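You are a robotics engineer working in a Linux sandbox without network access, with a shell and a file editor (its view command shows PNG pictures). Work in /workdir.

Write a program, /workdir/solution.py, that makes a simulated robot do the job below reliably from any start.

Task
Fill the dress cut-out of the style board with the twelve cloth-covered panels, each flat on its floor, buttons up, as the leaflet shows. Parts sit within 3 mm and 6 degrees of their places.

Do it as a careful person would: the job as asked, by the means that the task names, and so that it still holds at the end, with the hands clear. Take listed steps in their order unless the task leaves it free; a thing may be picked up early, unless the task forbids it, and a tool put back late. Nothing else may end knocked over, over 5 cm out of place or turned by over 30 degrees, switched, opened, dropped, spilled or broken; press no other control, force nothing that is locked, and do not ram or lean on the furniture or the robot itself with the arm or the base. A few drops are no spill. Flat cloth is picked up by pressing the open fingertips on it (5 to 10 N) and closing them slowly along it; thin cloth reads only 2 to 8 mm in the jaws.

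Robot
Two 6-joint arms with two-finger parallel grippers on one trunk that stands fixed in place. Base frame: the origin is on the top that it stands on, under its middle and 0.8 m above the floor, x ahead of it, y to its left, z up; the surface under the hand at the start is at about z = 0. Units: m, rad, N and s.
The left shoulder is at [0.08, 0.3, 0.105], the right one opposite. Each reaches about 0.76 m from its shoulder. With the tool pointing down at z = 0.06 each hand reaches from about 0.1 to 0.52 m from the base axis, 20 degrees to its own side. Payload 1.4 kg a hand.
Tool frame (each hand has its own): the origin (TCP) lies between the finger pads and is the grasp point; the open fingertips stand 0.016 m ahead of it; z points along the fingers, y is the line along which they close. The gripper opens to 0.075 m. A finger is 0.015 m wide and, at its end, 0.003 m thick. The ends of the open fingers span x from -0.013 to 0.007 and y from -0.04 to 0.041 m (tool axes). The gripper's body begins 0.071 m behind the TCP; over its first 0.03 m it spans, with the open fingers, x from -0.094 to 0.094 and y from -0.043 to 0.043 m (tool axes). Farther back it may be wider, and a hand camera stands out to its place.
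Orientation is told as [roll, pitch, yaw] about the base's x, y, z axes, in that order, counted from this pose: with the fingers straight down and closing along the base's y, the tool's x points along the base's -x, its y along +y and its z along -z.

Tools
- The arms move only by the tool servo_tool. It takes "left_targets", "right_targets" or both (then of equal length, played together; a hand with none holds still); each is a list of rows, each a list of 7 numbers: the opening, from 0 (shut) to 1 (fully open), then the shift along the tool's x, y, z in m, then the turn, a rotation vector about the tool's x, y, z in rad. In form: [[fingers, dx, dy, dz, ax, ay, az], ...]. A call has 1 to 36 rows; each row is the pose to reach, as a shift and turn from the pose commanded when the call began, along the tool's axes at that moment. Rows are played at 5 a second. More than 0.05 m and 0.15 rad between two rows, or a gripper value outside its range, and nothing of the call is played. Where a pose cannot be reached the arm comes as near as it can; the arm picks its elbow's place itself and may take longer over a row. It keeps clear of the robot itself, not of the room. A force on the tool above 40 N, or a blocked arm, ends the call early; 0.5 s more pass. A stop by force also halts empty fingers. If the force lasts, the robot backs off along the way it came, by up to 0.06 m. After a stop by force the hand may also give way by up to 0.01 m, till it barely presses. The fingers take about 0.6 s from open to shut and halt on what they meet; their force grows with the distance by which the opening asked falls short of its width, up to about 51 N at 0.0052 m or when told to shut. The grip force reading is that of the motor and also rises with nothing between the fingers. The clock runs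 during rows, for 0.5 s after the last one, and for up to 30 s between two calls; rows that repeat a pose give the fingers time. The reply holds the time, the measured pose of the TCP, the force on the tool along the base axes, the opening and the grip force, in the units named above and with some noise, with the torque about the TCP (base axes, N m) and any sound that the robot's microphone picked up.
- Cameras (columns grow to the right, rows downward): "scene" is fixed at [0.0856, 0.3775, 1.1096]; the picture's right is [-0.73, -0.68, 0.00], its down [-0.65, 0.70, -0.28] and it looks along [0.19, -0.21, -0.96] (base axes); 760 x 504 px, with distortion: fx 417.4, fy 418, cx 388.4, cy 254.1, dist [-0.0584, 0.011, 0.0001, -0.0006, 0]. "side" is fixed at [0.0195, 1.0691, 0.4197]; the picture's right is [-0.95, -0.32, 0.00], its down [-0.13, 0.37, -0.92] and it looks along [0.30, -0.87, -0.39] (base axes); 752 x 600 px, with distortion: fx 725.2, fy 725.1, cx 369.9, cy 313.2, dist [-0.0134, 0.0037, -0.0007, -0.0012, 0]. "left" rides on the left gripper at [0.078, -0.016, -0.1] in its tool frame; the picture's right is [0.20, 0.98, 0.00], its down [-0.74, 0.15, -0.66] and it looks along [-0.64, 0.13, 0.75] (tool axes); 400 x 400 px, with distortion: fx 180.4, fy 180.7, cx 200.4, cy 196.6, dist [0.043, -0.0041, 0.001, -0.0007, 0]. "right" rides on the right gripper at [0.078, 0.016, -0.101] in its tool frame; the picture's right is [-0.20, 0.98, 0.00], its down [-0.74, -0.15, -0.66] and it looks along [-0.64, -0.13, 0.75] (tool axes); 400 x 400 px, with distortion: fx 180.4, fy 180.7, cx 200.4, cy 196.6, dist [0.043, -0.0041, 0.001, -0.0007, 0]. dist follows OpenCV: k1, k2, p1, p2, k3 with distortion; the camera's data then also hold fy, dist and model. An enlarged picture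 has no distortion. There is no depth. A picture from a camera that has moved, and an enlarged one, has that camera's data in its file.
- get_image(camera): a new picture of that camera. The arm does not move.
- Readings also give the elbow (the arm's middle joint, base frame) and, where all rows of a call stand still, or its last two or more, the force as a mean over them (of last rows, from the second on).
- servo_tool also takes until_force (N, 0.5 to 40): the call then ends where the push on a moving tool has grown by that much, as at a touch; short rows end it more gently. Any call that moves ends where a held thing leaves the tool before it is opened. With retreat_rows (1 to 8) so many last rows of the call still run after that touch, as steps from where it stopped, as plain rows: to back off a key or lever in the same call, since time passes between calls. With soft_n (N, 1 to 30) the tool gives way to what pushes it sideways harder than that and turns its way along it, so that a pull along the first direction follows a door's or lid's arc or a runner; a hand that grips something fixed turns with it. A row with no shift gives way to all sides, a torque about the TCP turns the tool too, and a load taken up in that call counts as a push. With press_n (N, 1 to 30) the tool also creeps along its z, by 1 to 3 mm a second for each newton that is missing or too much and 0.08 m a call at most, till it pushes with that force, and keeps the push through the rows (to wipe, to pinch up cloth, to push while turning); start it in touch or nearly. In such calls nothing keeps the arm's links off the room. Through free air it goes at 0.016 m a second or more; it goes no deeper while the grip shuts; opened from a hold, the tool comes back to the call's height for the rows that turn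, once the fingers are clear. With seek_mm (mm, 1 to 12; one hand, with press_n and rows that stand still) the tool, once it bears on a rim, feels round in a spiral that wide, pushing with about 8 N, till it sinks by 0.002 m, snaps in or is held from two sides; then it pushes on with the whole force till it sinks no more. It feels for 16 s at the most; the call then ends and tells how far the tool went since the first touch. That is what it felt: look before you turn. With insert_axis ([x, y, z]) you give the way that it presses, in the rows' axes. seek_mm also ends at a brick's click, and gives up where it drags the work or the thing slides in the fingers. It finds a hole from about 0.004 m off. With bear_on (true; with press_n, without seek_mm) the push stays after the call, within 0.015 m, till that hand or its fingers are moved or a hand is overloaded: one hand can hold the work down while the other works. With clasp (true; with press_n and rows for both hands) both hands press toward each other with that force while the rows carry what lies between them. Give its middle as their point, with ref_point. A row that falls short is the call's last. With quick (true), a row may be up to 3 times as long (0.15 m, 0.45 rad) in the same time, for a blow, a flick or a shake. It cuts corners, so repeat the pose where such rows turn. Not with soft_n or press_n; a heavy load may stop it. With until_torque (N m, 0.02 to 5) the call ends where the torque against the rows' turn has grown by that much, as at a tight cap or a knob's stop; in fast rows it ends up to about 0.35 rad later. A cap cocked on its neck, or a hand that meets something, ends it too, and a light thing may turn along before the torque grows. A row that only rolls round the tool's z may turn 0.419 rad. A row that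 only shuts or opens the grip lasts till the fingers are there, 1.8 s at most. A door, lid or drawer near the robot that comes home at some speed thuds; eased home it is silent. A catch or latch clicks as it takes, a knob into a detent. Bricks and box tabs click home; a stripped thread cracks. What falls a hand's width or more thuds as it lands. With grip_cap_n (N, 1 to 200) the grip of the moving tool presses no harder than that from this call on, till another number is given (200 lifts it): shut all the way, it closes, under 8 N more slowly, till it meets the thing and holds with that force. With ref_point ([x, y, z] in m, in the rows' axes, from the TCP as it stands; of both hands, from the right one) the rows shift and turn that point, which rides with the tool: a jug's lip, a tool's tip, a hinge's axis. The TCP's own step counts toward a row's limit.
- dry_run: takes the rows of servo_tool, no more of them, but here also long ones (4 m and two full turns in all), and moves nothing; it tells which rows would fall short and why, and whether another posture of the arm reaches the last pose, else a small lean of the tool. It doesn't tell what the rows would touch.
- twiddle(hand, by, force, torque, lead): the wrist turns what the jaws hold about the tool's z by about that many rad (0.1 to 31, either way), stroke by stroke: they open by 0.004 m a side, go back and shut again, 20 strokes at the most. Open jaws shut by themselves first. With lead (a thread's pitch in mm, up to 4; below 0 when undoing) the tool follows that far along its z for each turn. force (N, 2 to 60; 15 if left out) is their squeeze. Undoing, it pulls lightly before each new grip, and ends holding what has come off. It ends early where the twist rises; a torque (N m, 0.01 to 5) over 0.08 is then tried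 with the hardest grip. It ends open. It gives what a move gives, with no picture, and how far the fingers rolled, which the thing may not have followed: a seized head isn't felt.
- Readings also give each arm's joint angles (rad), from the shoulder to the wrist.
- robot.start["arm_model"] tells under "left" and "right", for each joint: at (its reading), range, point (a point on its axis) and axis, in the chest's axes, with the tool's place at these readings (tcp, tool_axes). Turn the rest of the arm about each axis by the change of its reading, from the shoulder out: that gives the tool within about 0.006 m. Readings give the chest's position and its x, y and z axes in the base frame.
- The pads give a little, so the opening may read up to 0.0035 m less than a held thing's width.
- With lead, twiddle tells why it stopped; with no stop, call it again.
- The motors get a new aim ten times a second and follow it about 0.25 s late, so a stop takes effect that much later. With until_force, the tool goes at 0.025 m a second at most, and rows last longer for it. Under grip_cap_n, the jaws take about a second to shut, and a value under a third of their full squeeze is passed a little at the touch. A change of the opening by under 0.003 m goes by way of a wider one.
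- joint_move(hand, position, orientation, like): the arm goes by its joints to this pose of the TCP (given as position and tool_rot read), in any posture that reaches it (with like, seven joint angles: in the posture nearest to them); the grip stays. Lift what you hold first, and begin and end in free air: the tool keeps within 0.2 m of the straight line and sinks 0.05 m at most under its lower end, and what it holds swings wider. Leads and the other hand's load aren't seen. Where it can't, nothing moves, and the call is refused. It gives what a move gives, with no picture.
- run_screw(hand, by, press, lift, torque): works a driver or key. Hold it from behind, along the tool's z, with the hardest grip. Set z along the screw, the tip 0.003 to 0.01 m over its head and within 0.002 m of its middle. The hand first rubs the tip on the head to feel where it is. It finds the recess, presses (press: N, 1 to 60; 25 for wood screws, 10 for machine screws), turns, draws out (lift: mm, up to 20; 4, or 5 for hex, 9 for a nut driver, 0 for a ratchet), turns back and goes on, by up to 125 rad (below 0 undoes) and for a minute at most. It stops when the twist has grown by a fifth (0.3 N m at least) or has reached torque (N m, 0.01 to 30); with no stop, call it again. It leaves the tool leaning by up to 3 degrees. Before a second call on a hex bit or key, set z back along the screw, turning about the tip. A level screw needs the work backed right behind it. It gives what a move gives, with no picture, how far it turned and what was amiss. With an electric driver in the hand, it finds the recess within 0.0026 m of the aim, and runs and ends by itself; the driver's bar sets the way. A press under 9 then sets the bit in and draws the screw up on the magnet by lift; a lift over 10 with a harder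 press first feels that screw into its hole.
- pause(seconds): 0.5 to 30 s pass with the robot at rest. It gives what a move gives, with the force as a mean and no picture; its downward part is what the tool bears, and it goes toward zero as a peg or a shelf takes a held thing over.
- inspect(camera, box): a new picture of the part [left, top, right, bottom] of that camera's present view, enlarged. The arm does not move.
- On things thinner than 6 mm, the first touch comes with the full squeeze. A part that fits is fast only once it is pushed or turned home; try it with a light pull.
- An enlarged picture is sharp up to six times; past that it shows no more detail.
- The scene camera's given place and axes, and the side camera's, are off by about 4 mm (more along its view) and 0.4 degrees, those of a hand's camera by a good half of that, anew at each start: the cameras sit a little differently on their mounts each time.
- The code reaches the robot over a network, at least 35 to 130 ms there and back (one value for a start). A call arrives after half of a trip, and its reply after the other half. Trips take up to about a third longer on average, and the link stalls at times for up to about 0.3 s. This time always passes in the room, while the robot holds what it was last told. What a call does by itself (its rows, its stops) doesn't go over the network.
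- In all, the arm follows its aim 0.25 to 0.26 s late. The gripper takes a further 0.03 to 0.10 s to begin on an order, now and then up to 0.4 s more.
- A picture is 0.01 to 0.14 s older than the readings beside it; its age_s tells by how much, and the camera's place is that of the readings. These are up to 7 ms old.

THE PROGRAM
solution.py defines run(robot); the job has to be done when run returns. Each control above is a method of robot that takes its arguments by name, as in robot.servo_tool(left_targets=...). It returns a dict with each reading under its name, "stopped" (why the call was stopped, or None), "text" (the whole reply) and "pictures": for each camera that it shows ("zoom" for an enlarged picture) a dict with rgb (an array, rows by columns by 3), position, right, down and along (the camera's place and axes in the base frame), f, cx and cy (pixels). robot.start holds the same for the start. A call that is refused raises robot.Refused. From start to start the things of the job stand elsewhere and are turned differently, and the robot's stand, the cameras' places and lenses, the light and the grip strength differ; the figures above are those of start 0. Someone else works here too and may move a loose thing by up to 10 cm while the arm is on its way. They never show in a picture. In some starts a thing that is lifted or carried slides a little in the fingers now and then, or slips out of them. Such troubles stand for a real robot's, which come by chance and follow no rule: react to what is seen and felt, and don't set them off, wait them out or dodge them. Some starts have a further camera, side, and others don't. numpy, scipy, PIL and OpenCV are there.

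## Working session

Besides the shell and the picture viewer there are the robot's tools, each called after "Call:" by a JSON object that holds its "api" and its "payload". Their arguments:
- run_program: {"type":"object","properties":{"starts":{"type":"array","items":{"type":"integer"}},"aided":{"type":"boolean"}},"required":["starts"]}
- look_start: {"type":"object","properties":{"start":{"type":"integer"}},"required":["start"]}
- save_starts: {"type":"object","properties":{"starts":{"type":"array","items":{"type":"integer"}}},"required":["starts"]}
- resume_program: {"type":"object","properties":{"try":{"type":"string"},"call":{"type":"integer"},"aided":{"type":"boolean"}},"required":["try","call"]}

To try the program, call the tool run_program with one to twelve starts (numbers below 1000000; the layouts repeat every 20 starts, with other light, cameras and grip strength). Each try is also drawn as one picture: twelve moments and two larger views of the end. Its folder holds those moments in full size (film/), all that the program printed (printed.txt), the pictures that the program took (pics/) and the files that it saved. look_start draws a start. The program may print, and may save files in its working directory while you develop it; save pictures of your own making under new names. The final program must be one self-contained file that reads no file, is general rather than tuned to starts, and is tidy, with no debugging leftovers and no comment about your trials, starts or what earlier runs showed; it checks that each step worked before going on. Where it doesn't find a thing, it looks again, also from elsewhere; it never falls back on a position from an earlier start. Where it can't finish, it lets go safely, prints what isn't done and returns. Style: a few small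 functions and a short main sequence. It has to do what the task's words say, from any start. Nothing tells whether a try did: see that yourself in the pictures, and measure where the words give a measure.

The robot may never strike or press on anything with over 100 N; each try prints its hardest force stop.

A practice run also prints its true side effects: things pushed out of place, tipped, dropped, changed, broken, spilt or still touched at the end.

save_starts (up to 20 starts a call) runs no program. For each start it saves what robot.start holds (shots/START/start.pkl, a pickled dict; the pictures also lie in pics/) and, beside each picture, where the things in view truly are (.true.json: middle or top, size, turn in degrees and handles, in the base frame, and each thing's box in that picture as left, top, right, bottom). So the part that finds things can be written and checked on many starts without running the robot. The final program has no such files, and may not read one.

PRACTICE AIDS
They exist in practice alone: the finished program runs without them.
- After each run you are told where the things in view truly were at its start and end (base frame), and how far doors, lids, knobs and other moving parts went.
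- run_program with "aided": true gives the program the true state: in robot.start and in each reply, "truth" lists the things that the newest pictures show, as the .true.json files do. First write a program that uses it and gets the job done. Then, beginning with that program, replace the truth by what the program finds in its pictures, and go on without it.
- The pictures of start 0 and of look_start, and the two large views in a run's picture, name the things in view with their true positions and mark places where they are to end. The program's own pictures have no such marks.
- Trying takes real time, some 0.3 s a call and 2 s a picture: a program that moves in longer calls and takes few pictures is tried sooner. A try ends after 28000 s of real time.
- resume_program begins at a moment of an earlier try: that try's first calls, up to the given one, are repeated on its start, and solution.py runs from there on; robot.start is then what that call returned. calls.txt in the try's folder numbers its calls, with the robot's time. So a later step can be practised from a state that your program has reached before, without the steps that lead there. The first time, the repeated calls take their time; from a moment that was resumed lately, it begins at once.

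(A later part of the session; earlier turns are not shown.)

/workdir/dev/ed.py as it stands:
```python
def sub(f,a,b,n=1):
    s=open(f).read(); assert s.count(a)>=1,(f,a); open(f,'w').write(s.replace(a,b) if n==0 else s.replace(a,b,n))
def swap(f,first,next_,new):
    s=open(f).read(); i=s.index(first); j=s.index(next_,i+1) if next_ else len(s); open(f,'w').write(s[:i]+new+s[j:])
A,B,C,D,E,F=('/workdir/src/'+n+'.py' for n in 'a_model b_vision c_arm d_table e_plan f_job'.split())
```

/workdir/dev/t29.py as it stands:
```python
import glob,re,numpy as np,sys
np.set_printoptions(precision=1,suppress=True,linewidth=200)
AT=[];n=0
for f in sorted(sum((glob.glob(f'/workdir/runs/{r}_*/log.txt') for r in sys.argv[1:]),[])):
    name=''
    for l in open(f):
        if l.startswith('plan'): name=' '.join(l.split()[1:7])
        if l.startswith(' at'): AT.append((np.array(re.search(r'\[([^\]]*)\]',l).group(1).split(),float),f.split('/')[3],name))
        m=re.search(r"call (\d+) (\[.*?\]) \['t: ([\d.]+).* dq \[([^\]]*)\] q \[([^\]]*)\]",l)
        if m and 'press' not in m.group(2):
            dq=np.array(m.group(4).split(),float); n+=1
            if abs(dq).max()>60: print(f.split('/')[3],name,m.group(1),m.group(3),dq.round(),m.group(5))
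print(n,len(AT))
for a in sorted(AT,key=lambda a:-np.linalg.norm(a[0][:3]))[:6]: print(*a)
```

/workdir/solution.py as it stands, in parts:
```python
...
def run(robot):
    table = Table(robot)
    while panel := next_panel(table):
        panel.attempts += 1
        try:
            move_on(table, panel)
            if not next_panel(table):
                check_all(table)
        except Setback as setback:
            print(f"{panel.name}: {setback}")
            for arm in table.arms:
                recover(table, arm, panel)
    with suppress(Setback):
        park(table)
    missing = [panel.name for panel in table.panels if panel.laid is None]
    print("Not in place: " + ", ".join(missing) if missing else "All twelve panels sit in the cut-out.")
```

Call:
{"api": "run_program", "payload": {"starts": [438,518,538,558,511,531,516,515]}}

```text
start 438: the program ran to its end; ended at 791 s after 318 calls; force stops 0; side effects: none; picture: runs/032_start438/film.png
truly, at the start (base frame, m): dress style board middle [0.332, 0.06, 0.011], turned -90.0 degrees; pink bodice panel middle [0.426, -0.142, 0.024], turned -84.0 degrees; yellow bodice panel middle [0.24, 0.26, 0.024], turned -98.0 degrees; green sleeve panel middle [0.333, -0.244, 0.024], turned 33.0 degrees; blue sleeve panel middle [0.333, 0.347, 0.024], turned -115.0 degrees; purple waistband panel middle [0.141, 0.234, 0.015], turned 59.0 degrees; orange peplum panel middle [0.48, -0.3, 0.015], turned -41.0 degrees; teal peplum panel middle [0.216, 0.448, 0.015], turned 146.0 degrees; blue gore panel middle [0.208, -0.243, 0.024], turned -176.0 degrees; red gore panel middle [0.325, -0.14, 0.024], turned -78.0 degrees; green gore panel middle [0.44, 0.256, 0.024], turned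 -85.0 degrees; yellow flounce panel middle [0.424, 0.348, 0.024], turned -5.0 degrees; pink flounce panel middle [0.228, -0.144, 0.024], turned 174.0 degrees; first panel board middle [0.332, 0.307, 0.007], turned -90.0 degrees; second panel board middle [0.332, -0.187, 0.007], turned -90.0 degrees; yellow tailor chalk middle [0.326, -0.462, 0.004], turned -70.0 degrees
truly, at the end (base frame, m): dress style board middle [0.332, 0.06, 0.011], turned -90.0 degrees; pink bodice panel middle [0.424, 0.086, 0.029], turned -90.0 degrees; yellow bodice panel middle [0.423, 0.035, 0.029], turned -90.0 degrees; green sleeve panel middle [0.433, 0.136, 0.029], turned -91.0 degrees; blue sleeve panel middle [0.433, -0.015, 0.029], turned -90.0 degrees; purple waistband panel middle [0.367, 0.061, 0.029], turned -91.0 degrees; orange peplum panel middle [0.333, 0.093, 0.029], turned -89.0 degrees; teal peplum panel middle [0.334, 0.026, 0.029], turned -90.0 degrees; blue gore panel middle [0.277, 0.098, 0.029], turned -90.0 degrees; red gore panel middle [0.277, 0.06, 0.029], turned -90.0 degrees; green gore panel middle [0.277, 0.021, 0.029], turned -90.0 degrees; yellow flounce panel middle [0.217, 0.109, 0.029], turned -90.0 degrees; pink flounce panel middle [0.218, 0.012, 0.029], turned -90.0 degrees; yellow tailor chalk middle [0.326, -0.462, 0.004], turned -70.0 degrees; green tape measure middle [0.206, -0.51, 0.002], its own corners [[0.167, -0.447, 0.0], [0.221, -0.418, 0.0], [0.203, -0.423, 0.0], [0.149, -0.453, 0.0]], 97% lying open; pattern weight middle [0.33, -0.58, 0.02], turned -90.0 degrees
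All twelve panels sit in the cut-out.

start 518: the program ran to its end; ended at 832 s after 343 calls; force stops 0; side effects: none; picture: runs/032_start518/film.png
truly, at the start (base frame, m): dress style board middle [0.332, 0.06, 0.011], turned -90.0 degrees; pink bodice panel middle [0.426, -0.142, 0.024], turned -84.0 degrees; yellow bodice panel middle [0.24, 0.26, 0.024], turned -98.0 degrees; green sleeve panel middle [0.333, -0.244, 0.024], turned 33.0 degrees; blue sleeve panel middle [0.333, 0.347, 0.024], turned -115.0 degrees; purple waistband panel middle [0.141, 0.234, 0.015], turned 59.0 degrees; orange peplum panel middle [0.48, -0.3, 0.015], turned -41.0 degrees; teal peplum panel middle [0.216, 0.448, 0.015], turned 146.0 degrees; blue gore panel middle [0.208, -0.243, 0.024], turned -176.0 degrees; red gore panel middle [0.325, -0.14, 0.024], turned -78.0 degrees; green gore panel middle [0.44, 0.256, 0.024], turned -85.0 degrees; yellow flounce panel middle [0.424, 0.348, 0.024], turned -5.0 degrees; pink flounce panel middle [0.228, -0.144, 0.024], turned 174.0 degrees; first panel board middle [0.332, 0.307, 0.007], turned -90.0 degrees; second panel board middle [0.332, -0.187, 0.007], turned -90.0 degrees; yellow tailor chalk middle [0.326, -0.462, 0.004], turned -70.0 degrees
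truly, at the end (base frame, m): dress style board middle [0.332, 0.06, 0.011], turned -90.0 degrees; pink bodice panel middle [0.423, 0.087, 0.029], turned -90.0 degrees; yellow bodice panel middle [0.423, 0.035, 0.029], turned -90.0 degrees; green sleeve panel middle [0.433, 0.136, 0.029], turned -90.0 degrees; blue sleeve panel middle [0.434, -0.016, 0.029], turned -90.0 degrees; purple waistband panel middle [0.366, 0.06, 0.029], turned -90.0 degrees; orange peplum panel middle [0.333, 0.094, 0.029], turned -90.0 degrees; teal peplum panel middle [0.333, 0.027, 0.029], turned -90.0 degrees; blue gore panel middle [0.278, 0.098, 0.029], turned -90.0 degrees; red gore panel middle [0.277, 0.06, 0.029], turned -90.0 degrees; green gore panel middle [0.277, 0.021, 0.029], turned -90.0 degrees; yellow flounce panel middle [0.217, 0.109, 0.029], turned -90.0 degrees; pink flounce panel middle [0.218, 0.013, 0.029], turned -90.0 degrees; yellow tailor chalk middle [0.326, -0.462, 0.004], turned -70.0 degrees; green tape measure middle [0.206, -0.51, 0.002], its own corners [[0.167, -0.447, 0.0], [0.221, -0.418, 0.0], [0.203, -0.423, 0.0], [0.149, -0.453, 0.0]], 97% lying open; pattern weight middle [0.33, -0.58, 0.02], turned -90.0 degrees
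All twelve panels sit in the cut-out.

start 538: the program ran to its end; ended at 849 s after 345 calls; force stops 0; side effects: none; picture: runs/032_start538/film.png
truly, at the start (base frame, m): dress style board middle [0.332, 0.06, 0.011], turned -90.0 degrees; pink bodice panel middle [0.426, -0.142, 0.024], turned -84.0 degrees; yellow bodice panel middle [0.24, 0.26, 0.024], turned -98.0 degrees; green sleeve panel middle [0.333, -0.244, 0.024], turned 33.0 degrees; blue sleeve panel middle [0.333, 0.347, 0.024], turned -115.0 degrees; purple waistband panel middle [0.141, 0.234, 0.015], turned 59.0 degrees; orange peplum panel middle [0.48, -0.3, 0.015], turned -41.0 degrees; teal peplum panel middle [0.216, 0.448, 0.015], turned 146.0 degrees; blue gore panel middle [0.208, -0.243, 0.024], turned -176.0 degrees; red gore panel middle [0.325, -0.14, 0.024], turned -78.0 degrees; green gore panel middle [0.44, 0.256, 0.024], turned -85.0 degrees; yellow flounce panel middle [0.424, 0.348, 0.024], turned -5.0 degrees; pink flounce panel middle [0.228, -0.144, 0.024], turned 174.0 degrees; first panel board middle [0.332, 0.307, 0.007], turned -90.0 degrees; second panel board middle [0.332, -0.187, 0.007], turned -90.0 degrees; yellow tailor chalk middle [0.326, -0.462, 0.004], turned -70.0 degrees
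truly, at the end (base frame, m): dress style board middle [0.332, 0.06, 0.011], turned -90.0 degrees; pink bodice panel middle [0.424, 0.086, 0.029], turned -90.0 degrees; yellow bodice panel middle [0.424, 0.035, 0.029], turned -90.0 degrees; green sleeve panel middle [0.433, 0.136, 0.029], turned -90.0 degrees; blue sleeve panel middle [0.434, -0.014, 0.029], turned -90.0 degrees; purple waistband panel middle [0.368, 0.061, 0.029], turned -90.0 degrees; orange peplum panel middle [0.334, 0.094, 0.029], turned -90.0 degrees; teal peplum panel middle [0.333, 0.026, 0.029], turned -91.0 degrees; blue gore panel middle [0.277, 0.099, 0.029], turned -90.0 degrees; red gore panel middle [0.277, 0.06, 0.029], turned -90.0 degrees; green gore panel middle [0.277, 0.021, 0.029], turned -90.0 degrees; yellow flounce panel middle [0.218, 0.108, 0.029], turned -90.0 degrees; pink flounce panel middle [0.219, 0.013, 0.029], turned -90.0 degrees; yellow tailor chalk middle [0.326, -0.462, 0.004], turned -70.0 degrees; green tape measure middle [0.206, -0.51, 0.002], its own corners [[0.167, -0.447, 0.0], [0.221, -0.418, 0.0], [0.203, -0.423, 0.0], [0.149, -0.453, 0.0]], 97% lying open; pattern weight middle [0.33, -0.58, 0.02], turned -90.0 degrees
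yellow bodice: it isn't where it was
All twelve panels sit in the cut-out.

start 558: the program ran to its end; ended at 851 s after 350 calls; force stops 0; side effects: none; picture: runs/032_start558/film.png
truly, at the start (base frame, m): dress style board middle [0.332, 0.06, 0.011], turned -90.0 degrees; pink bodice panel middle [0.426, -0.142, 0.024], turned -84.0 degrees; yellow bodice panel middle [0.24, 0.26, 0.024], turned -98.0 degrees; green sleeve panel middle [0.333, -0.244, 0.024], turned 33.0 degrees; blue sleeve panel middle [0.333, 0.347, 0.024], turned -115.0 degrees; purple waistband panel middle [0.141, 0.234, 0.015], turned 59.0 degrees; orange peplum panel middle [0.48, -0.3, 0.015], turned -41.0 degrees; teal peplum panel middle [0.216, 0.448, 0.015], turned 146.0 degrees; blue gore panel middle [0.208, -0.243, 0.024], turned -176.0 degrees; red gore panel middle [0.325, -0.14, 0.024], turned -78.0 degrees; green gore panel middle [0.44, 0.256, 0.024], turned -85.0 degrees; yellow flounce panel middle [0.424, 0.348, 0.024], turned -5.0 degrees; pink flounce panel middle [0.228, -0.144, 0.024], turned 174.0 degrees; first panel board middle [0.332, 0.307, 0.007], turned -90.0 degrees; second panel board middle [0.332, -0.187, 0.007], turned -90.0 degrees; yellow tailor chalk middle [0.326, -0.462, 0.004], turned -70.0 degrees
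truly, at the end (base frame, m): dress style board middle [0.332, 0.06, 0.011], turned -90.0 degrees; pink bodice panel middle [0.424, 0.086, 0.029], turned -90.0 degrees; yellow bodice panel middle [0.424, 0.035, 0.029], turned -90.0 degrees; green sleeve panel middle [0.433, 0.136, 0.029], turned -91.0 degrees; blue sleeve panel middle [0.434, -0.014, 0.029], turned -90.0 degrees; purple waistband panel middle [0.366, 0.06, 0.029], turned -91.0 degrees; orange peplum panel middle [0.333, 0.094, 0.029], turned -90.0 degrees; teal peplum panel middle [0.333, 0.028, 0.029], turned -90.0 degrees; blue gore panel middle [0.276, 0.099, 0.029], turned -90.0 degrees; red gore panel middle [0.277, 0.061, 0.029], turned -90.0 degrees; green gore panel middle [0.277, 0.021, 0.029], turned -90.0 degrees; yellow flounce panel middle [0.218, 0.108, 0.029], turned -90.0 degrees; pink flounce panel middle [0.219, 0.012, 0.029], turned -90.0 degrees; yellow tailor chalk middle [0.326, -0.462, 0.004], turned -70.0 degrees; green tape measure middle [0.206, -0.51, 0.002], its own corners [[0.167, -0.447, 0.0], [0.221, -0.418, 0.0], [0.203, -0.423, 0.0], [0.149, -0.453, 0.0]], 97% lying open; pattern weight middle [0.33, -0.58, 0.02], turned -90.0 degrees
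green gore: it doesn't show between the fingers
green gore: it needs another grasp where it lies now
All twelve panels sit in the cut-out.

start 511: the program ran to its end; ended at 809 s after 344 calls; force stops 0; side effects: none; picture: runs/032_start511/film.png
truly, at the start (base frame, m): dress style board middle [0.382, 0.16, 0.011], turned -90.0 degrees; pink bodice panel middle [0.506, -0.117, 0.024], turned 10.0 degrees; yellow bodice panel middle [0.29, 0.36, 0.024], turned -98.0 degrees; green sleeve panel middle [0.379, -0.125, 0.024], turned -55.0 degrees; blue sleeve panel middle [0.661, 0.467, 0.015], turned 149.0 degrees; purple waistband panel middle [0.18, 0.34, 0.015], turned -14.0 degrees; orange peplum panel middle [0.509, -0.24, 0.015], turned 136.0 degrees; teal peplum panel middle [0.276, 0.446, 0.024], turned -165.0 degrees; blue gore panel middle [0.28, -0.132, 0.024], turned -100.0 degrees; red gore panel middle [0.375, -0.04, 0.024], turned -78.0 degrees; green gore panel middle [0.49, 0.356, 0.024], turned -85.0 degrees; yellow flounce panel middle [0.474, 0.448, 0.024], turned -5.0 degrees; pink flounce panel middle [0.278, -0.044, 0.024], turned 174.0 degrees; yellow tailor chalk middle [0.376, -0.362, 0.004], turned -70.0 degrees; first panel board middle [0.382, 0.407, 0.007], turned -90.0 degrees; pattern weight middle [0.38, -0.48, 0.02], turned -90.0 degrees
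truly, at the end (base frame, m): dress style board middle [0.382, 0.16, 0.011], turned -90.0 degrees; pink bodice panel middle [0.474, 0.186, 0.029], turned -91.0 degrees; yellow bodice panel middle [0.474, 0.135, 0.029], turned -91.0 degrees; green sleeve panel middle [0.483, 0.234, 0.029], turned -90.0 degrees; blue sleeve panel middle [0.483, 0.085, 0.029], turned -91.0 degrees; purple waistband panel middle [0.417, 0.161, 0.029], turned -91.0 degrees; orange peplum panel middle [0.383, 0.195, 0.029], turned -90.0 degrees; teal peplum panel middle [0.383, 0.127, 0.029], turned -90.0 degrees; blue gore panel middle [0.328, 0.199, 0.029], turned -90.0 degrees; red gore panel middle [0.328, 0.159, 0.029], turned -90.0 degrees; green gore panel middle [0.329, 0.122, 0.029], turned -90.0 degrees; yellow flounce panel middle [0.268, 0.209, 0.029], turned -90.0 degrees; pink flounce panel middle [0.269, 0.114, 0.029], turned -90.0 degrees; green tape measure middle [0.256, -0.41, 0.002], its own corners [[0.217, -0.347, 0.0], [0.271, -0.318, 0.0], [0.253, -0.323, 0.0], [0.199, -0.353, 0.0]], 97% lying open; yellow tailor chalk middle [0.376, -0.362, 0.004], turned -70.0 degrees; pattern weight middle [0.38, -0.48, 0.02], turned -90.0 degrees
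All twelve panels sit in the cut-out.

start 531: the program ran to its end; ended at 850 s after 365 calls; force stops 0; side effects: none; picture: runs/032_start531/film.png
truly, at the start (base frame, m): dress style board middle [0.382, 0.16, 0.011], turned -90.0 degrees; pink bodice panel middle [0.506, -0.117, 0.024], turned 10.0 degrees; yellow bodice panel middle [0.29, 0.36, 0.024], turned -98.0 degrees; green sleeve panel middle [0.379, -0.125, 0.024], turned -55.0 degrees; blue sleeve panel middle [0.661, 0.467, 0.015], turned 149.0 degrees; purple waistband panel middle [0.18, 0.34, 0.015], turned -14.0 degrees; orange peplum panel middle [0.509, -0.24, 0.015], turned 136.0 degrees; teal peplum panel middle [0.276, 0.446, 0.024], turned -165.0 degrees; blue gore panel middle [0.28, -0.132, 0.024], turned -100.0 degrees; red gore panel middle [0.375, -0.04, 0.024], turned -78.0 degrees; green gore panel middle [0.49, 0.356, 0.024], turned -85.0 degrees; yellow flounce panel middle [0.474, 0.448, 0.024], turned -5.0 degrees; pink flounce panel middle [0.278, -0.044, 0.024], turned 174.0 degrees; yellow tailor chalk middle [0.376, -0.362, 0.004], turned -70.0 degrees; first panel board middle [0.382, 0.407, 0.007], turned -90.0 degrees; pattern weight middle [0.38, -0.48, 0.02], turned -90.0 degrees
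truly, at the end (base frame, m): dress style board middle [0.382, 0.16, 0.011], turned -90.0 degrees; pink bodice panel middle [0.473, 0.186, 0.029], turned -91.0 degrees; yellow bodice panel middle [0.473, 0.135, 0.029], turned -91.0 degrees; green sleeve panel middle [0.484, 0.234, 0.029], turned -90.0 degrees; blue sleeve panel middle [0.483, 0.085, 0.029], turned -90.0 degrees; purple waistband panel middle [0.417, 0.161, 0.029], turned -90.0 degrees; orange peplum panel middle [0.383, 0.195, 0.029], turned -90.0 degrees; teal peplum panel middle [0.383, 0.126, 0.029], turned -90.0 degrees; blue gore panel middle [0.327, 0.197, 0.029], turned -90.0 degrees; red gore panel middle [0.328, 0.159, 0.029], turned -90.0 degrees; green gore panel middle [0.328, 0.122, 0.029], turned -90.0 degrees; yellow flounce panel middle [0.268, 0.208, 0.029], turned -90.0 degrees; pink flounce panel middle [0.268, 0.112, 0.029], turned -90.0 degrees; green tape measure middle [0.256, -0.41, 0.002], its own corners [[0.217, -0.347, 0.0], [0.271, -0.318, 0.0], [0.253, -0.323, 0.0], [0.199, -0.353, 0.0]], 97% lying open; yellow tailor chalk middle [0.376, -0.362, 0.004], turned -70.0 degrees; pattern weight middle [0.38, -0.48, 0.02], turned -90.0 degrees
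pink bodice: it doesn't show between the fingers
pink bodice: it isn't where it was
All twelve panels sit in the cut-out.

start 516: the program ran to its end; ended at 748 s after 315 calls; force stops 0; side effects: none; picture: runs/032_start516/film.png
truly, at the start (base frame, m): dress style board middle [0.332, 0.21, 0.011], turned -90.0 degrees; pink bodice panel middle [0.439, -0.04, 0.024], turned 101.0 degrees; yellow bodice panel middle [0.24, 0.41, 0.024], turned -98.0 degrees; green sleeve panel middle [0.245, -0.082, 0.024], turned -47.0 degrees; blue sleeve panel middle [0.137, 0.439, 0.015], turned -174.0 degrees; purple waistband panel middle [0.34, 0.407, 0.024], turned -10.0 degrees; orange peplum panel middle [0.361, -0.214, 0.015], turned 109.0 degrees; teal peplum panel middle [0.212, 0.602, 0.015], turned -151.0 degrees; blue gore panel middle [0.13, -0.039, 0.015], turned 4.0 degrees; red gore panel middle [0.325, 0.01, 0.024], turned -78.0 degrees; green gore panel middle [0.312, 0.598, 0.015], turned 76.0 degrees; yellow flounce panel middle [0.45, 0.42, 0.024], turned 74.0 degrees; pink flounce panel middle [0.228, 0.006, 0.024], turned 174.0 degrees; yellow tailor chalk middle [0.326, -0.312, 0.004], turned -70.0 degrees; pattern weight middle [0.33, -0.43, 0.02], turned -90.0 degrees; first panel board middle [0.332, 0.457, 0.007], turned -90.0 degrees
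truly, at the end (base frame, m): dress style board middle [0.332, 0.21, 0.011], turned -90.0 degrees; pink bodice panel middle [0.423, 0.236, 0.029], turned -90.0 degrees; yellow bodice panel middle [0.423, 0.184, 0.029], turned -90.0 degrees; green sleeve panel middle [0.433, 0.286, 0.029], turned -90.0 degrees; blue sleeve panel middle [0.433, 0.135, 0.029], turned -90.0 degrees; purple waistband panel middle [0.366, 0.209, 0.029], turned -90.0 degrees; orange peplum panel middle [0.333, 0.244, 0.029], turned -90.0 degrees; teal peplum panel middle [0.333, 0.177, 0.029], turned -90.0 degrees; blue gore panel middle [0.276, 0.248, 0.029], turned -90.0 degrees; red gore panel middle [0.277, 0.21, 0.029], turned -90.0 degrees; green gore panel middle [0.276, 0.172, 0.029], turned -90.0 degrees; yellow flounce panel middle [0.218, 0.257, 0.029], turned -90.0 degrees; pink flounce panel middle [0.218, 0.163, 0.029], turned -90.0 degrees; pattern weight middle [0.33, -0.43, 0.02], turned -90.0 degrees; yellow tailor chalk middle [0.326, -0.312, 0.004], turned -70.0 degrees; green tape measure middle [0.206, -0.36, 0.002], its own corners [[0.167, -0.297, 0.0], [0.221, -0.268, 0.0], [0.203, -0.273, 0.0], [0.149, -0.303, 0.0]], 97% lying open
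All twelve panels sit in the cut-out.

start 515: the program ran to its end; ended at 758 s after 326 calls; force stops 0; side effects: none; picture: runs/032_start515/film.png
truly, at the start (base frame, m): dress style board middle [0.332, 0.21, 0.011], turned -90.0 degrees; pink bodice panel middle [0.426, 0.008, 0.024], turned -84.0 degrees; yellow bodice panel middle [0.414, 0.582, 0.015], turned 88.0 degrees; green sleeve panel middle [0.329, -0.075, 0.024], turned -55.0 degrees; blue sleeve panel middle [0.333, 0.497, 0.024], turned -115.0 degrees; purple waistband panel middle [0.26, 0.411, 0.024], turned -29.0 degrees; orange peplum panel middle [0.43, -0.078, 0.024], turned -10.0 degrees; teal peplum panel middle [0.127, 0.424, 0.015], turned -166.0 degrees; blue gore panel middle [0.23, -0.082, 0.024], turned -100.0 degrees; red gore panel middle [0.495, -0.224, 0.015], turned 94.0 degrees; green gore panel middle [0.439, 0.406, 0.024], turned -85.0 degrees; yellow flounce panel middle [0.424, 0.498, 0.024], turned -5.0 degrees; pink flounce panel middle [0.228, 0.006, 0.024], turned 174.0 degrees; yellow tailor chalk middle [0.326, -0.312, 0.004], turned -70.0 degrees; first panel board middle [0.332, 0.457, 0.007], turned -90.0 degrees; pattern weight middle [0.33, -0.43, 0.02], turned -90.0 degrees
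truly, at the end (base frame, m): dress style board middle [0.332, 0.21, 0.011], turned -90.0 degrees; pink bodice panel middle [0.424, 0.236, 0.029], turned -90.0 degrees; yellow bodice panel middle [0.424, 0.184, 0.029], turned -90.0 degrees; green sleeve panel middle [0.434, 0.284, 0.029], turned -90.0 degrees; blue sleeve panel middle [0.434, 0.135, 0.029], turned -90.0 degrees; purple waistband panel middle [0.367, 0.211, 0.029], turned -90.0 degrees; orange peplum panel middle [0.332, 0.245, 0.029], turned -89.0 degrees; teal peplum panel middle [0.332, 0.175, 0.029], turned -90.0 degrees; blue gore panel middle [0.277, 0.249, 0.029], turned -90.0 degrees; red gore panel middle [0.277, 0.209, 0.029], turned -90.0 degrees; green gore panel middle [0.278, 0.171, 0.029], turned -90.0 degrees; yellow flounce panel middle [0.218, 0.257, 0.029], turned -90.0 degrees; pink flounce panel middle [0.218, 0.161, 0.029], turned -90.0 degrees; pattern weight middle [0.33, -0.43, 0.02], turned -90.0 degrees; yellow tailor chalk middle [0.326, -0.312, 0.004], turned -70.0 degrees; pattern weight middle [0.35, -0.515, 0.02], turned -90.0 degrees
orange peplum: it doesn't show between the fingers
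orange peplum: it isn't where it was
All twelve panels sit in the cut-out.
```

```bash
cd /workdir; python3 dev/final.py >/dev/null; R=$(ls runs | tail -1 | cut -c1-3); grep -H "AGAIN\|SLID\|SETBACK\|plan purple\|out of reach" runs/${R}_*/log.txt | cut -c10-260; python3 dev/t29.py $R | cut -c1-200
```

```text
start438/log.txt:plan purple waistband left seat tilt -8 6.65 [-0.32 -0.28  2.45  1.16  0.06 -0.44] [-0.81  0.5   1.54  1.16 -0.14  1.67]
start511/log.txt:plan purple waistband left seat tilt -8 5.28 [-0.05 -0.29  2.46  1.09 -0.08  0.73] [-0.54  0.45  1.6   1.09 -0.13  1.56]
start515/log.txt:plan purple waistband left seat tilt 0 0.32 [ 0.52  0.06  2.12  0.95 -0.01 -0.15] [-0.31  0.37  1.69  1.07 -0.01  0.08]
start515/log.txt:SETBACK orange peplum it doesn't show between the fingers
start515/log.txt:SETBACK orange peplum it isn't where it was
start516/log.txt:plan purple waistband left seat tilt 8 0.45 [ 0.39  0.18  1.96  0.89 -0.05 -0.45] [-0.29  0.26  1.82  0.93  0.04  0.25]
start518/log.txt:plan purple waistband left [-95. -55.] tilt -16 10.04 [-0.36 -0.1   2.36  1.21  0.09 -0.3 ] [-0.9   0.03  2.15  1.03 -0.28  1.58]
start518/log.txt:plan purple waistband left seat tilt 8 0.84 [-0.56  0.09  2.    0.98 -0.    0.  ] [-0.65  0.58  1.37  1.12  0.01  0.09]
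start531/log.txt:SETBACK pink bodice it doesn't show between the fingers
start531/log.txt:SETBACK pink bodice it isn't where it was
start531/log.txt:plan purple waistband left seat tilt 0 2.79 [ 0.49 -0.35  2.46  1.04  0.01 -0.48] [-0.36  0.65  1.28  1.23  0.01 -0.01]
start538/log.txt:SETBACK yellow bodice it isn't where it was
start538/log.txt:plan purple waistband left seat tilt -8 5.99 [-0.39 -0.26  2.44  1.16  0.05 -0.34] [-0.81  0.45  1.61  1.12 -0.14  1.85]
start558/log.txt:plan purple waistband left seat tilt -8 7.55 [-0.36 -0.28  2.45  1.17  0.07 -0.48] [-0.81  0.5   1.53  1.16 -0.14  1.67]
start558/log.txt:SETBACK green gore it doesn't show between the fingers
start558/log.txt:SETBACK green gore it needs another grasp where it lies now
start558/log.txt: AGAIN red gore [-0.55  3.24 13.63  1.13 -0.04  0.14]
1535 110
[ 1.9 -1.9  2.5 -0.1  0.1  0.1] 032_start531 blue sleeve left [ 95. -55.]
[-1.9 -2.9  0.1  0.5 -0.1  0.3] 032_start511 yellow bodice left seat tilt 16
[ 0.8  2.9  1.4 -0.2  0.2 -0.3] 032_start515 orange peplum left seat tilt 16
[ 1.3 -2.3  1.8  0.2 -0.1  0.1] 032_start511 blue sleeve left [ 95. -55.]
[-1.9 -2.4 -0.3  0.4 -0.3  0.1] 032_start515 yellow flounce left seat tilt 8
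[-1.6 -2.  -1.5 -0.1 -0.1  0.3] 032_start511 green gore left seat tilt 8
```

```bash
cd /workdir; for r in 028_start421 028_start438 032_start558 032_start438 032_start518 032_start538; do echo $r; sed -n '/^plan red gore.*seat/,/LEFT red/p' runs/$r/log.txt | grep "sight\|LEFT\|^plan\|call 36" | sed 's/held.*board/board/' | cut -c1-170; done
```

```text
028_start421
plan red gore right seat tilt 22 3.51 [ 0.98 -0.42  2.46  1.03 -0.39 -1.34] [1.15 0.77 1.03 0.99 0.15 0.45]
      call 36 [] ['t: 560.1'] [ 2.4 -5.6 -2.7] dq [ 4.41 -4.64 -0.65  4.29 -1.87 -2.27] q [ 1.82  0.06  1.77  1.2  -0.   -0.01]
      call 36 [] ['t: 569.3'] [2.8 1.7 1.6] dq [-0.07  1.22 -4.15 -2.06 12.76  1.66] q [ 0.94 -0.45  2.26  1.27 -0.39 -1.39]
      call 36 [] ['t: 587.5'] [-3.7 -8.1 -3.9] dq [  4.38  -6.36   7.1  -10.22  -4.51 -10.12] q [ 1.09  0.46  1.33  1.08  0.02 -0.01]
  sight [ 9.87 -6.37 56.65 -0.66 -0.5  -0.57] board [-3.7 -0.2 -1.9 -0.1  0.1 -0.1] 0.96
  sight [  0.53 -44.33  30.02   0.09  -0.41   0.22] board [-0.2 -0.8  0.1 -0.1  0.3 -0.1] 0.93
      call 36 [] ['t: 603.6'] [2.4 8.3 6.3] dq [-4.09 -5.83  1.27 -0.01 14.    2.24] q [1.15 0.78 0.98 1.02 0.15 0.45]
  sight [ 0.64  2.59 14.08  0.92  0.14 -0.27] board [-0.6 -1.4 -2.3 -0.3  0.2  0.2] 0.96
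  sight [-0.4   0.17 41.42  0.2   0.03 -0.04] board [ 0.8  1.4 -1.6 -0.1  0.1 -0.1] 0.96
  sight [ -1.32 -48.1   31.57  -0.58   0.05   0.46] board [-0.3  0.2  0.7  0.1  0.2 -0.1] 0.93
      call 36 [] ['t: 619.7'] [1.8 3.9 1.8] dq [-5.07  0.02 -2.03  7.01  2.98  6.15] q [1.15 0.78 0.99 1.01 0.16 0.45]
  sight [-0.13 -0.62  5.3   0.03 -0.37  0.05] board [-0.3 -0.8 -0.5  0.1  0.3  0.2] 0.96
  sight [-1.44 -0.16 -0.03  0.19  0.1   0.2 ] board [ 0.3 -0.4 -1.4  0.   0.1  0. ] 0.96
 LEFT red gore [-1.43 -0.19 -0.25 -0.02  0.15  0.4 ]
028_start438
plan red gore right seat tilt 8 0.67 [ 0.6   0.19  1.93  0.87 -0.03 -0.52] [1.05 0.62 1.28 1.07 0.06 0.13]
      call 36 [] ['t: 653.5'] [4.2 4.5 2.2] dq [ 7.42 -8.44  7.18 -8.16 -3.68  0.92] q [ 0.86  0.17  1.67  1.21 -0.02 -0.11]
  sight [ 2.61 -5.27 56.45 -0.66  0.27 -0.32] board [-2.8  1.5  0.3  0.1 -0.1  0.2] 0.96
  sight [  0.49 -45.71  31.6   -0.37  -0.13  -0.09] board [-0.3  0.4  2.   0.1  0.  -0.1] 0.96
      call 36 [] ['t: 690.0'] [0.  0.9 5.8] dq [-2.94 -2.96 -5.39  2.15 12.54 -5.43] q [1.05 0.63 1.22 1.12 0.06 0.13]
  sight [ 0.31  3.06 13.67  0.98  0.09  0.24] board [-1.  -2.3 -0.7 -0.   0.   0.2] 0.95
  sight [ 0.67  1.16 39.29  0.28 -0.35 -0.06] board [ 0.7  0.8  0.4 -0.   0.1 -0. ] 0.96
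  sight [ -1.41 -47.34  34.15  -0.17   0.31   0.53] board [ 0.2  1.1  1.5  0.   0.  -0.1] 0.96
      call 36 [] ['t: 705.9'] [0.7 2.4 2.3] dq [-4.59  3.28 -0.29  1.15  5.31  5.44] q [1.05 0.63 1.24 1.11 0.06 0.13]
  sight [-0.38  0.5   5.33  0.21  0.02  0.43] board [-0.9 -1.1  1.3 -0.1  0.1  0. ] 0.95
  sight [-0.95  0.58 -0.13  0.23  0.32  0.79] board [ 0.6  0.3 -0.1 -0.1 -0.  -0.1] 0.95
 LEFT red gore [-0.67  0.47  0.02 -0.21  0.03  0.59]
032_start558
plan red gore right seat tilt 8 0.77 [ 0.6   0.21  1.91  0.88 -0.04 -0.52] [1.05 0.65 1.23 1.1  0.05 0.14]
      call 36 [] ['t: 665.6'] [-3.7 -3.4 -2.2] dq [ 3.94 -3.15 -5.52 -4.77 -9.33  1.33] q [0.68 0.19 1.66 1.2  0.01 0.08]
  sight [-0.97 -4.39 56.82 -0.8   0.14 -0.03] board [ 0.8  0.6  0.3  0.1 -0.1  0.5] 0.95
  sight [  0.88 -45.86  30.05  -0.25  -0.27  -0.12] board [-0.  -0.1  1.5  0.1  0.  -0.2] 0.97
      call 36 [] ['t: 704.6'] [1.3 4.6 9.3] dq [-4.13 -5.55 -1.87 -3.27 11.49 -3.8 ] q [1.05 0.64 1.21 1.13 0.05 0.13]
  sight [-0.55  3.24 13.63  1.13 -0.04  0.14] board [-0.7 -2.3 -0.5 -0.2  0.1  0.3] 0.96
  sight [ 0.03  0.48 40.84  0.5  -0.33 -0.11] board [ 0.7  1.6  0.1 -0.1  0.1 -0.2] 0.96
  sight [  1.41 -46.16  31.92  -0.13  -0.13   0.34] board [-0.7  0.1  1.1 -0.1  0.1 -0. ] 0.96
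      call 36 [] ['t: 720.1'] [-5.7 -8.9 -2.2] dq [-4.83  4.63 -8.98  2.14 -1.38 -3.38] q [1.05 0.64 1.22 1.12 0.05 0.13]
  sight [ 0.93 -1.76  5.81 -0.34 -0.16  0.26] board [ 0.  -0.9  1.2 -0.   0.1  0.1] 0.95
  sight [-1.84 -0.91 11.83 -0.14  0.39 -0.23] board [ 1.2  1.6 -0.2  0.  -0.  -0.2] 0.96
  sight [-0.39 -0.64  6.63 -0.2   0.12  0.06] board [-0.   0.1  0.4  0.1 -0.   0. ] 0.95
  sight [-0.   -0.64 -0.34 -0.16  0.15  0.25] board [ 0.2  0.2 -0.4  0.  -0.  -0. ] 0.96
 LEFT red gore [-0.76 -1.8  -0.11 -0.06  0.07  0.12]
032_start438
plan red gore right seat tilt 8 0.65 [ 0.6   0.19  1.93  0.87 -0.03 -0.52] [1.05 0.61 1.3  1.07 0.06 0.14]
      call 36 [] ['t: 631.8'] [-2.1 -3.4 -1.5] dq [ 3.69 -4.04  6.07 -7.07 -9.15  4.85] q [ 0.99  0.16  1.68  1.2  -0.01 -0.09]
  sight [ 5.98 -8.37 55.67 -0.52  0.44 -0.25] board [-4.5  3.3  0.3  0.  -0.1  0.5] 0.96
  sight [  0.34 -44.73  31.95  -0.1   -0.33   0.1 ] board [-0.3  0.2  1.9  0.2 -0.  -0.1] 0.96
      call 36 [] ['t: 667.6'] [-4.3 -7.2 -0.9] dq [-4.15 -1.93  1.78 -1.69  7.56 -2.79] q [1.05 0.63 1.21 1.12 0.06 0.13]
  sight [ 0.26  0.67 11.26  0.53 -0.21 -0.02] board [-0.9 -1.1  0.5 -0.   0.1  0.1] 0.96
  sight [-0.31  0.27 -0.16  0.4   0.    0.07] board [ 0.2 -0.   0.4  0.   0.  -0.1] 0.96
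 LEFT red gore [-0.    0.15 -0.04 -0.15  0.07 -0.03]
032_start518
plan red gore right seat tilt 8 0.69 [ 0.59  0.19  1.92  0.88 -0.04 -0.53] [1.04 0.62 1.28 1.08 0.05 0.13]
      call 36 [] ['t: 670.0'] [3.7 1.  0.5] dq [ 0.04 -0.95 -3.74 -1.78 -9.53 -8.94] q [ 0.62  0.21  1.64  1.21 -0.02 -0.14]
  sight [ 5.03 -4.77 58.72 -0.24  0.61  0.03] board [-4.3  1.   0.1  0.2 -0.   0.5] 0.96
  sight [  0.87 -46.74  32.72  -0.28   0.18  -0.03] board [-1.1  0.6  1.2  0.   0.  -0.1] 0.96
      call 36 [] ['t: 706.9'] [0.4 1.6 1.7] dq [-1.61  1.32 -2.88  1.4  11.04 -0.87] q [1.04 0.64 1.2  1.13 0.05 0.13]
  sight [ 0.23  1.44 10.02  0.42 -0.32  0.26] board [-0.5 -1.5  0.7  0.   0.1  0.1] 0.96
  sight [ 0.48 -0.52  9.83  0.02  0.04 -0.29] board [ 1.5  1.6  0.3 -0.1  0.1 -0.4] 0.96
  sight [ 0.02  0.38 -0.51 -0.02  0.43 -0.4 ] board [-0.4 -0.4 -0.3 -0.   0.   0.1] 0.96
 LEFT red gore [ 0.3   0.16 -0.22 -0.24 -0.05 -0.52]
032_start538
plan red gore right seat tilt 8 0.71 [ 0.59  0.21  1.9   0.88 -0.03 -0.52] [1.03 0.63 1.27 1.08 0.05 0.12]
      call 36 [] ['t: 682.4'] [4.3 2.6 0.1] dq [ 11.67 -11.04   3.36  -5.95 -10.95   3.62] q [ 0.62  0.2   1.64  1.21 -0.02 -0.14]
  sight [ 6.29  0.62 54.19 -0.49  0.19  0.04] board [-5.4 -3.8 -0.3  0.1 -0.1  0.1] 0.95
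  sight [ -0.69 -44.4   33.29   0.12   0.08   0.13] board [-0.6 -0.1  0.8  0.1 -0.  -0.1] 0.96
      call 36 [] ['t: 720.0'] [-0.3  0.6  3.4] dq [-4.89 -4.53  2.09 -1.31 10.18 -0.89] q [1.05 0.64 1.2  1.14 0.06 0.14]
  sight [-1.71  2.22 10.66  0.32  0.02  0.09] board [-0.5 -1.2 -0.4 -0.1  0.   0.2] 0.96
  sight [ 1.36 -1.77  8.21 -0.28 -0.35  0.07] board [ 0.6  0.7 -0.1 -0.1  0.1 -0.3] 0.96
  sight [-0.35 -1.1   9.47 -0.04  0.23 -0.06] board [ 0.9  1.  -0.2 -0.   0.  -0.1] 0.96
  sight [-0.06 -0.49 -0.7  -0.05  0.52 -0.17] board [ 0.   0.  -0.7 -0.  -0.1 -0. ] 0.96
 LEFT red gore [ 0.35 -0.69 -0.42 -0.27  0.03 -0.38]
```

```bash
cd /workdir/dev; python3 - <<'E'
from ed import *
sub(F,'        except Setback as setback:\n','        except (Setback, robot.Refused, np.linalg.LinAlgError) as setback:\n')
E
cd ..; python3 dev/final.py; cp -r src dev/src_v45; cp solution.py dev/final_v45.py; diff dev/final_v43.py solution.py | grep '^>' | cut -c1-130; grep -n "truth\|open(\|pickle\|[^.]log(" solution.py; md5sum solution.py
```

```text
unused local rings {'lean'}
unused local fan {'lean'}
unused local diamond {'lean'}
undefined set() 1127 lines
>         self.tried = []      # the grasps that have come to nothing since it was last put somewhere
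>             if "would meet" in self.reply["text"]:
>                 raise Setback(f"the {self.hand} arm has come too near the robot itself")
>     """Cameras to search with, in turns: the fixed one, and a hand's as it goes over its side of the table."""
>             yield table.scene
> TILTS = np.radians([-16, -8, 0, 8, 16, 22, 28, 34, 39, 44, 48, 52, 56])
> PALM, BERTH = (-20, 0, -60), 115    # the palm keeps this far from the axis of its arm's base
>     rooms = [norm((tools @ (*PALM, 1))[..., :2] - arm.base[:2], axis=-1) - BERTH]
>     upright = np.where((TILTS > -0.2) & (TILTS < 0.6), 8 * TILTS ** 2, np.inf)[:, None]
>     found = [(effort(table, arm, table.board @ panel.seat) + upright, arm, panel.seat) for arm in table.arms]
>     stale = sum(2 * np.exp(-8 * np.square(GRASPS - grasp)[..., :3].sum((2, 3))) for grasp in panel.tried)
>     here = {arm: effort(table, arm, frame) + stale for arm in table.arms}
>     if apart(seen @ grasp, arm.frame(), (1, 1, 1, 0, 0, 0)) > 8:
>         raise Setback("the fingers don't get to its button")
>     """Line the panel up just over the card and lower it; it is only steered in the air. Gives where it is."""
>         astray = height > THICK - 1.5 or apart(hover, now, (1, 1, 0, 50, 50, 50)) > 6
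>         if astray or (lowered and panel.sits(now)):
>     return now
>     hover = aim = up(HOVER) @ panel.seat
>         aside = way_in(table, panel)
>         now = bring(table, arm, panel, up(25) @ aside @ hover, 4)
>         shift(arm, now, up(10) @ aside @ aim, up(2) @ aside @ aim, up(2) @ aim, aim, speed=8)
>         now = settle(table, arm, panel, hover)
>         if panel.sits(now):
>         aim = up(np.clip((aim - now)[2, 3], -3.5, 0)) @ hover
>         shift(arm, now, up(30) @ now, speed=15)
>     arm.held, panel.loose, panel.tried = None, loose, []
>     panel.tried.append(grasp)
>         except (Setback, robot.Refused, np.linalg.LinAlgError) as setback:
029fab4d0a9596c7dcbbf0856645305b  solution.py
```

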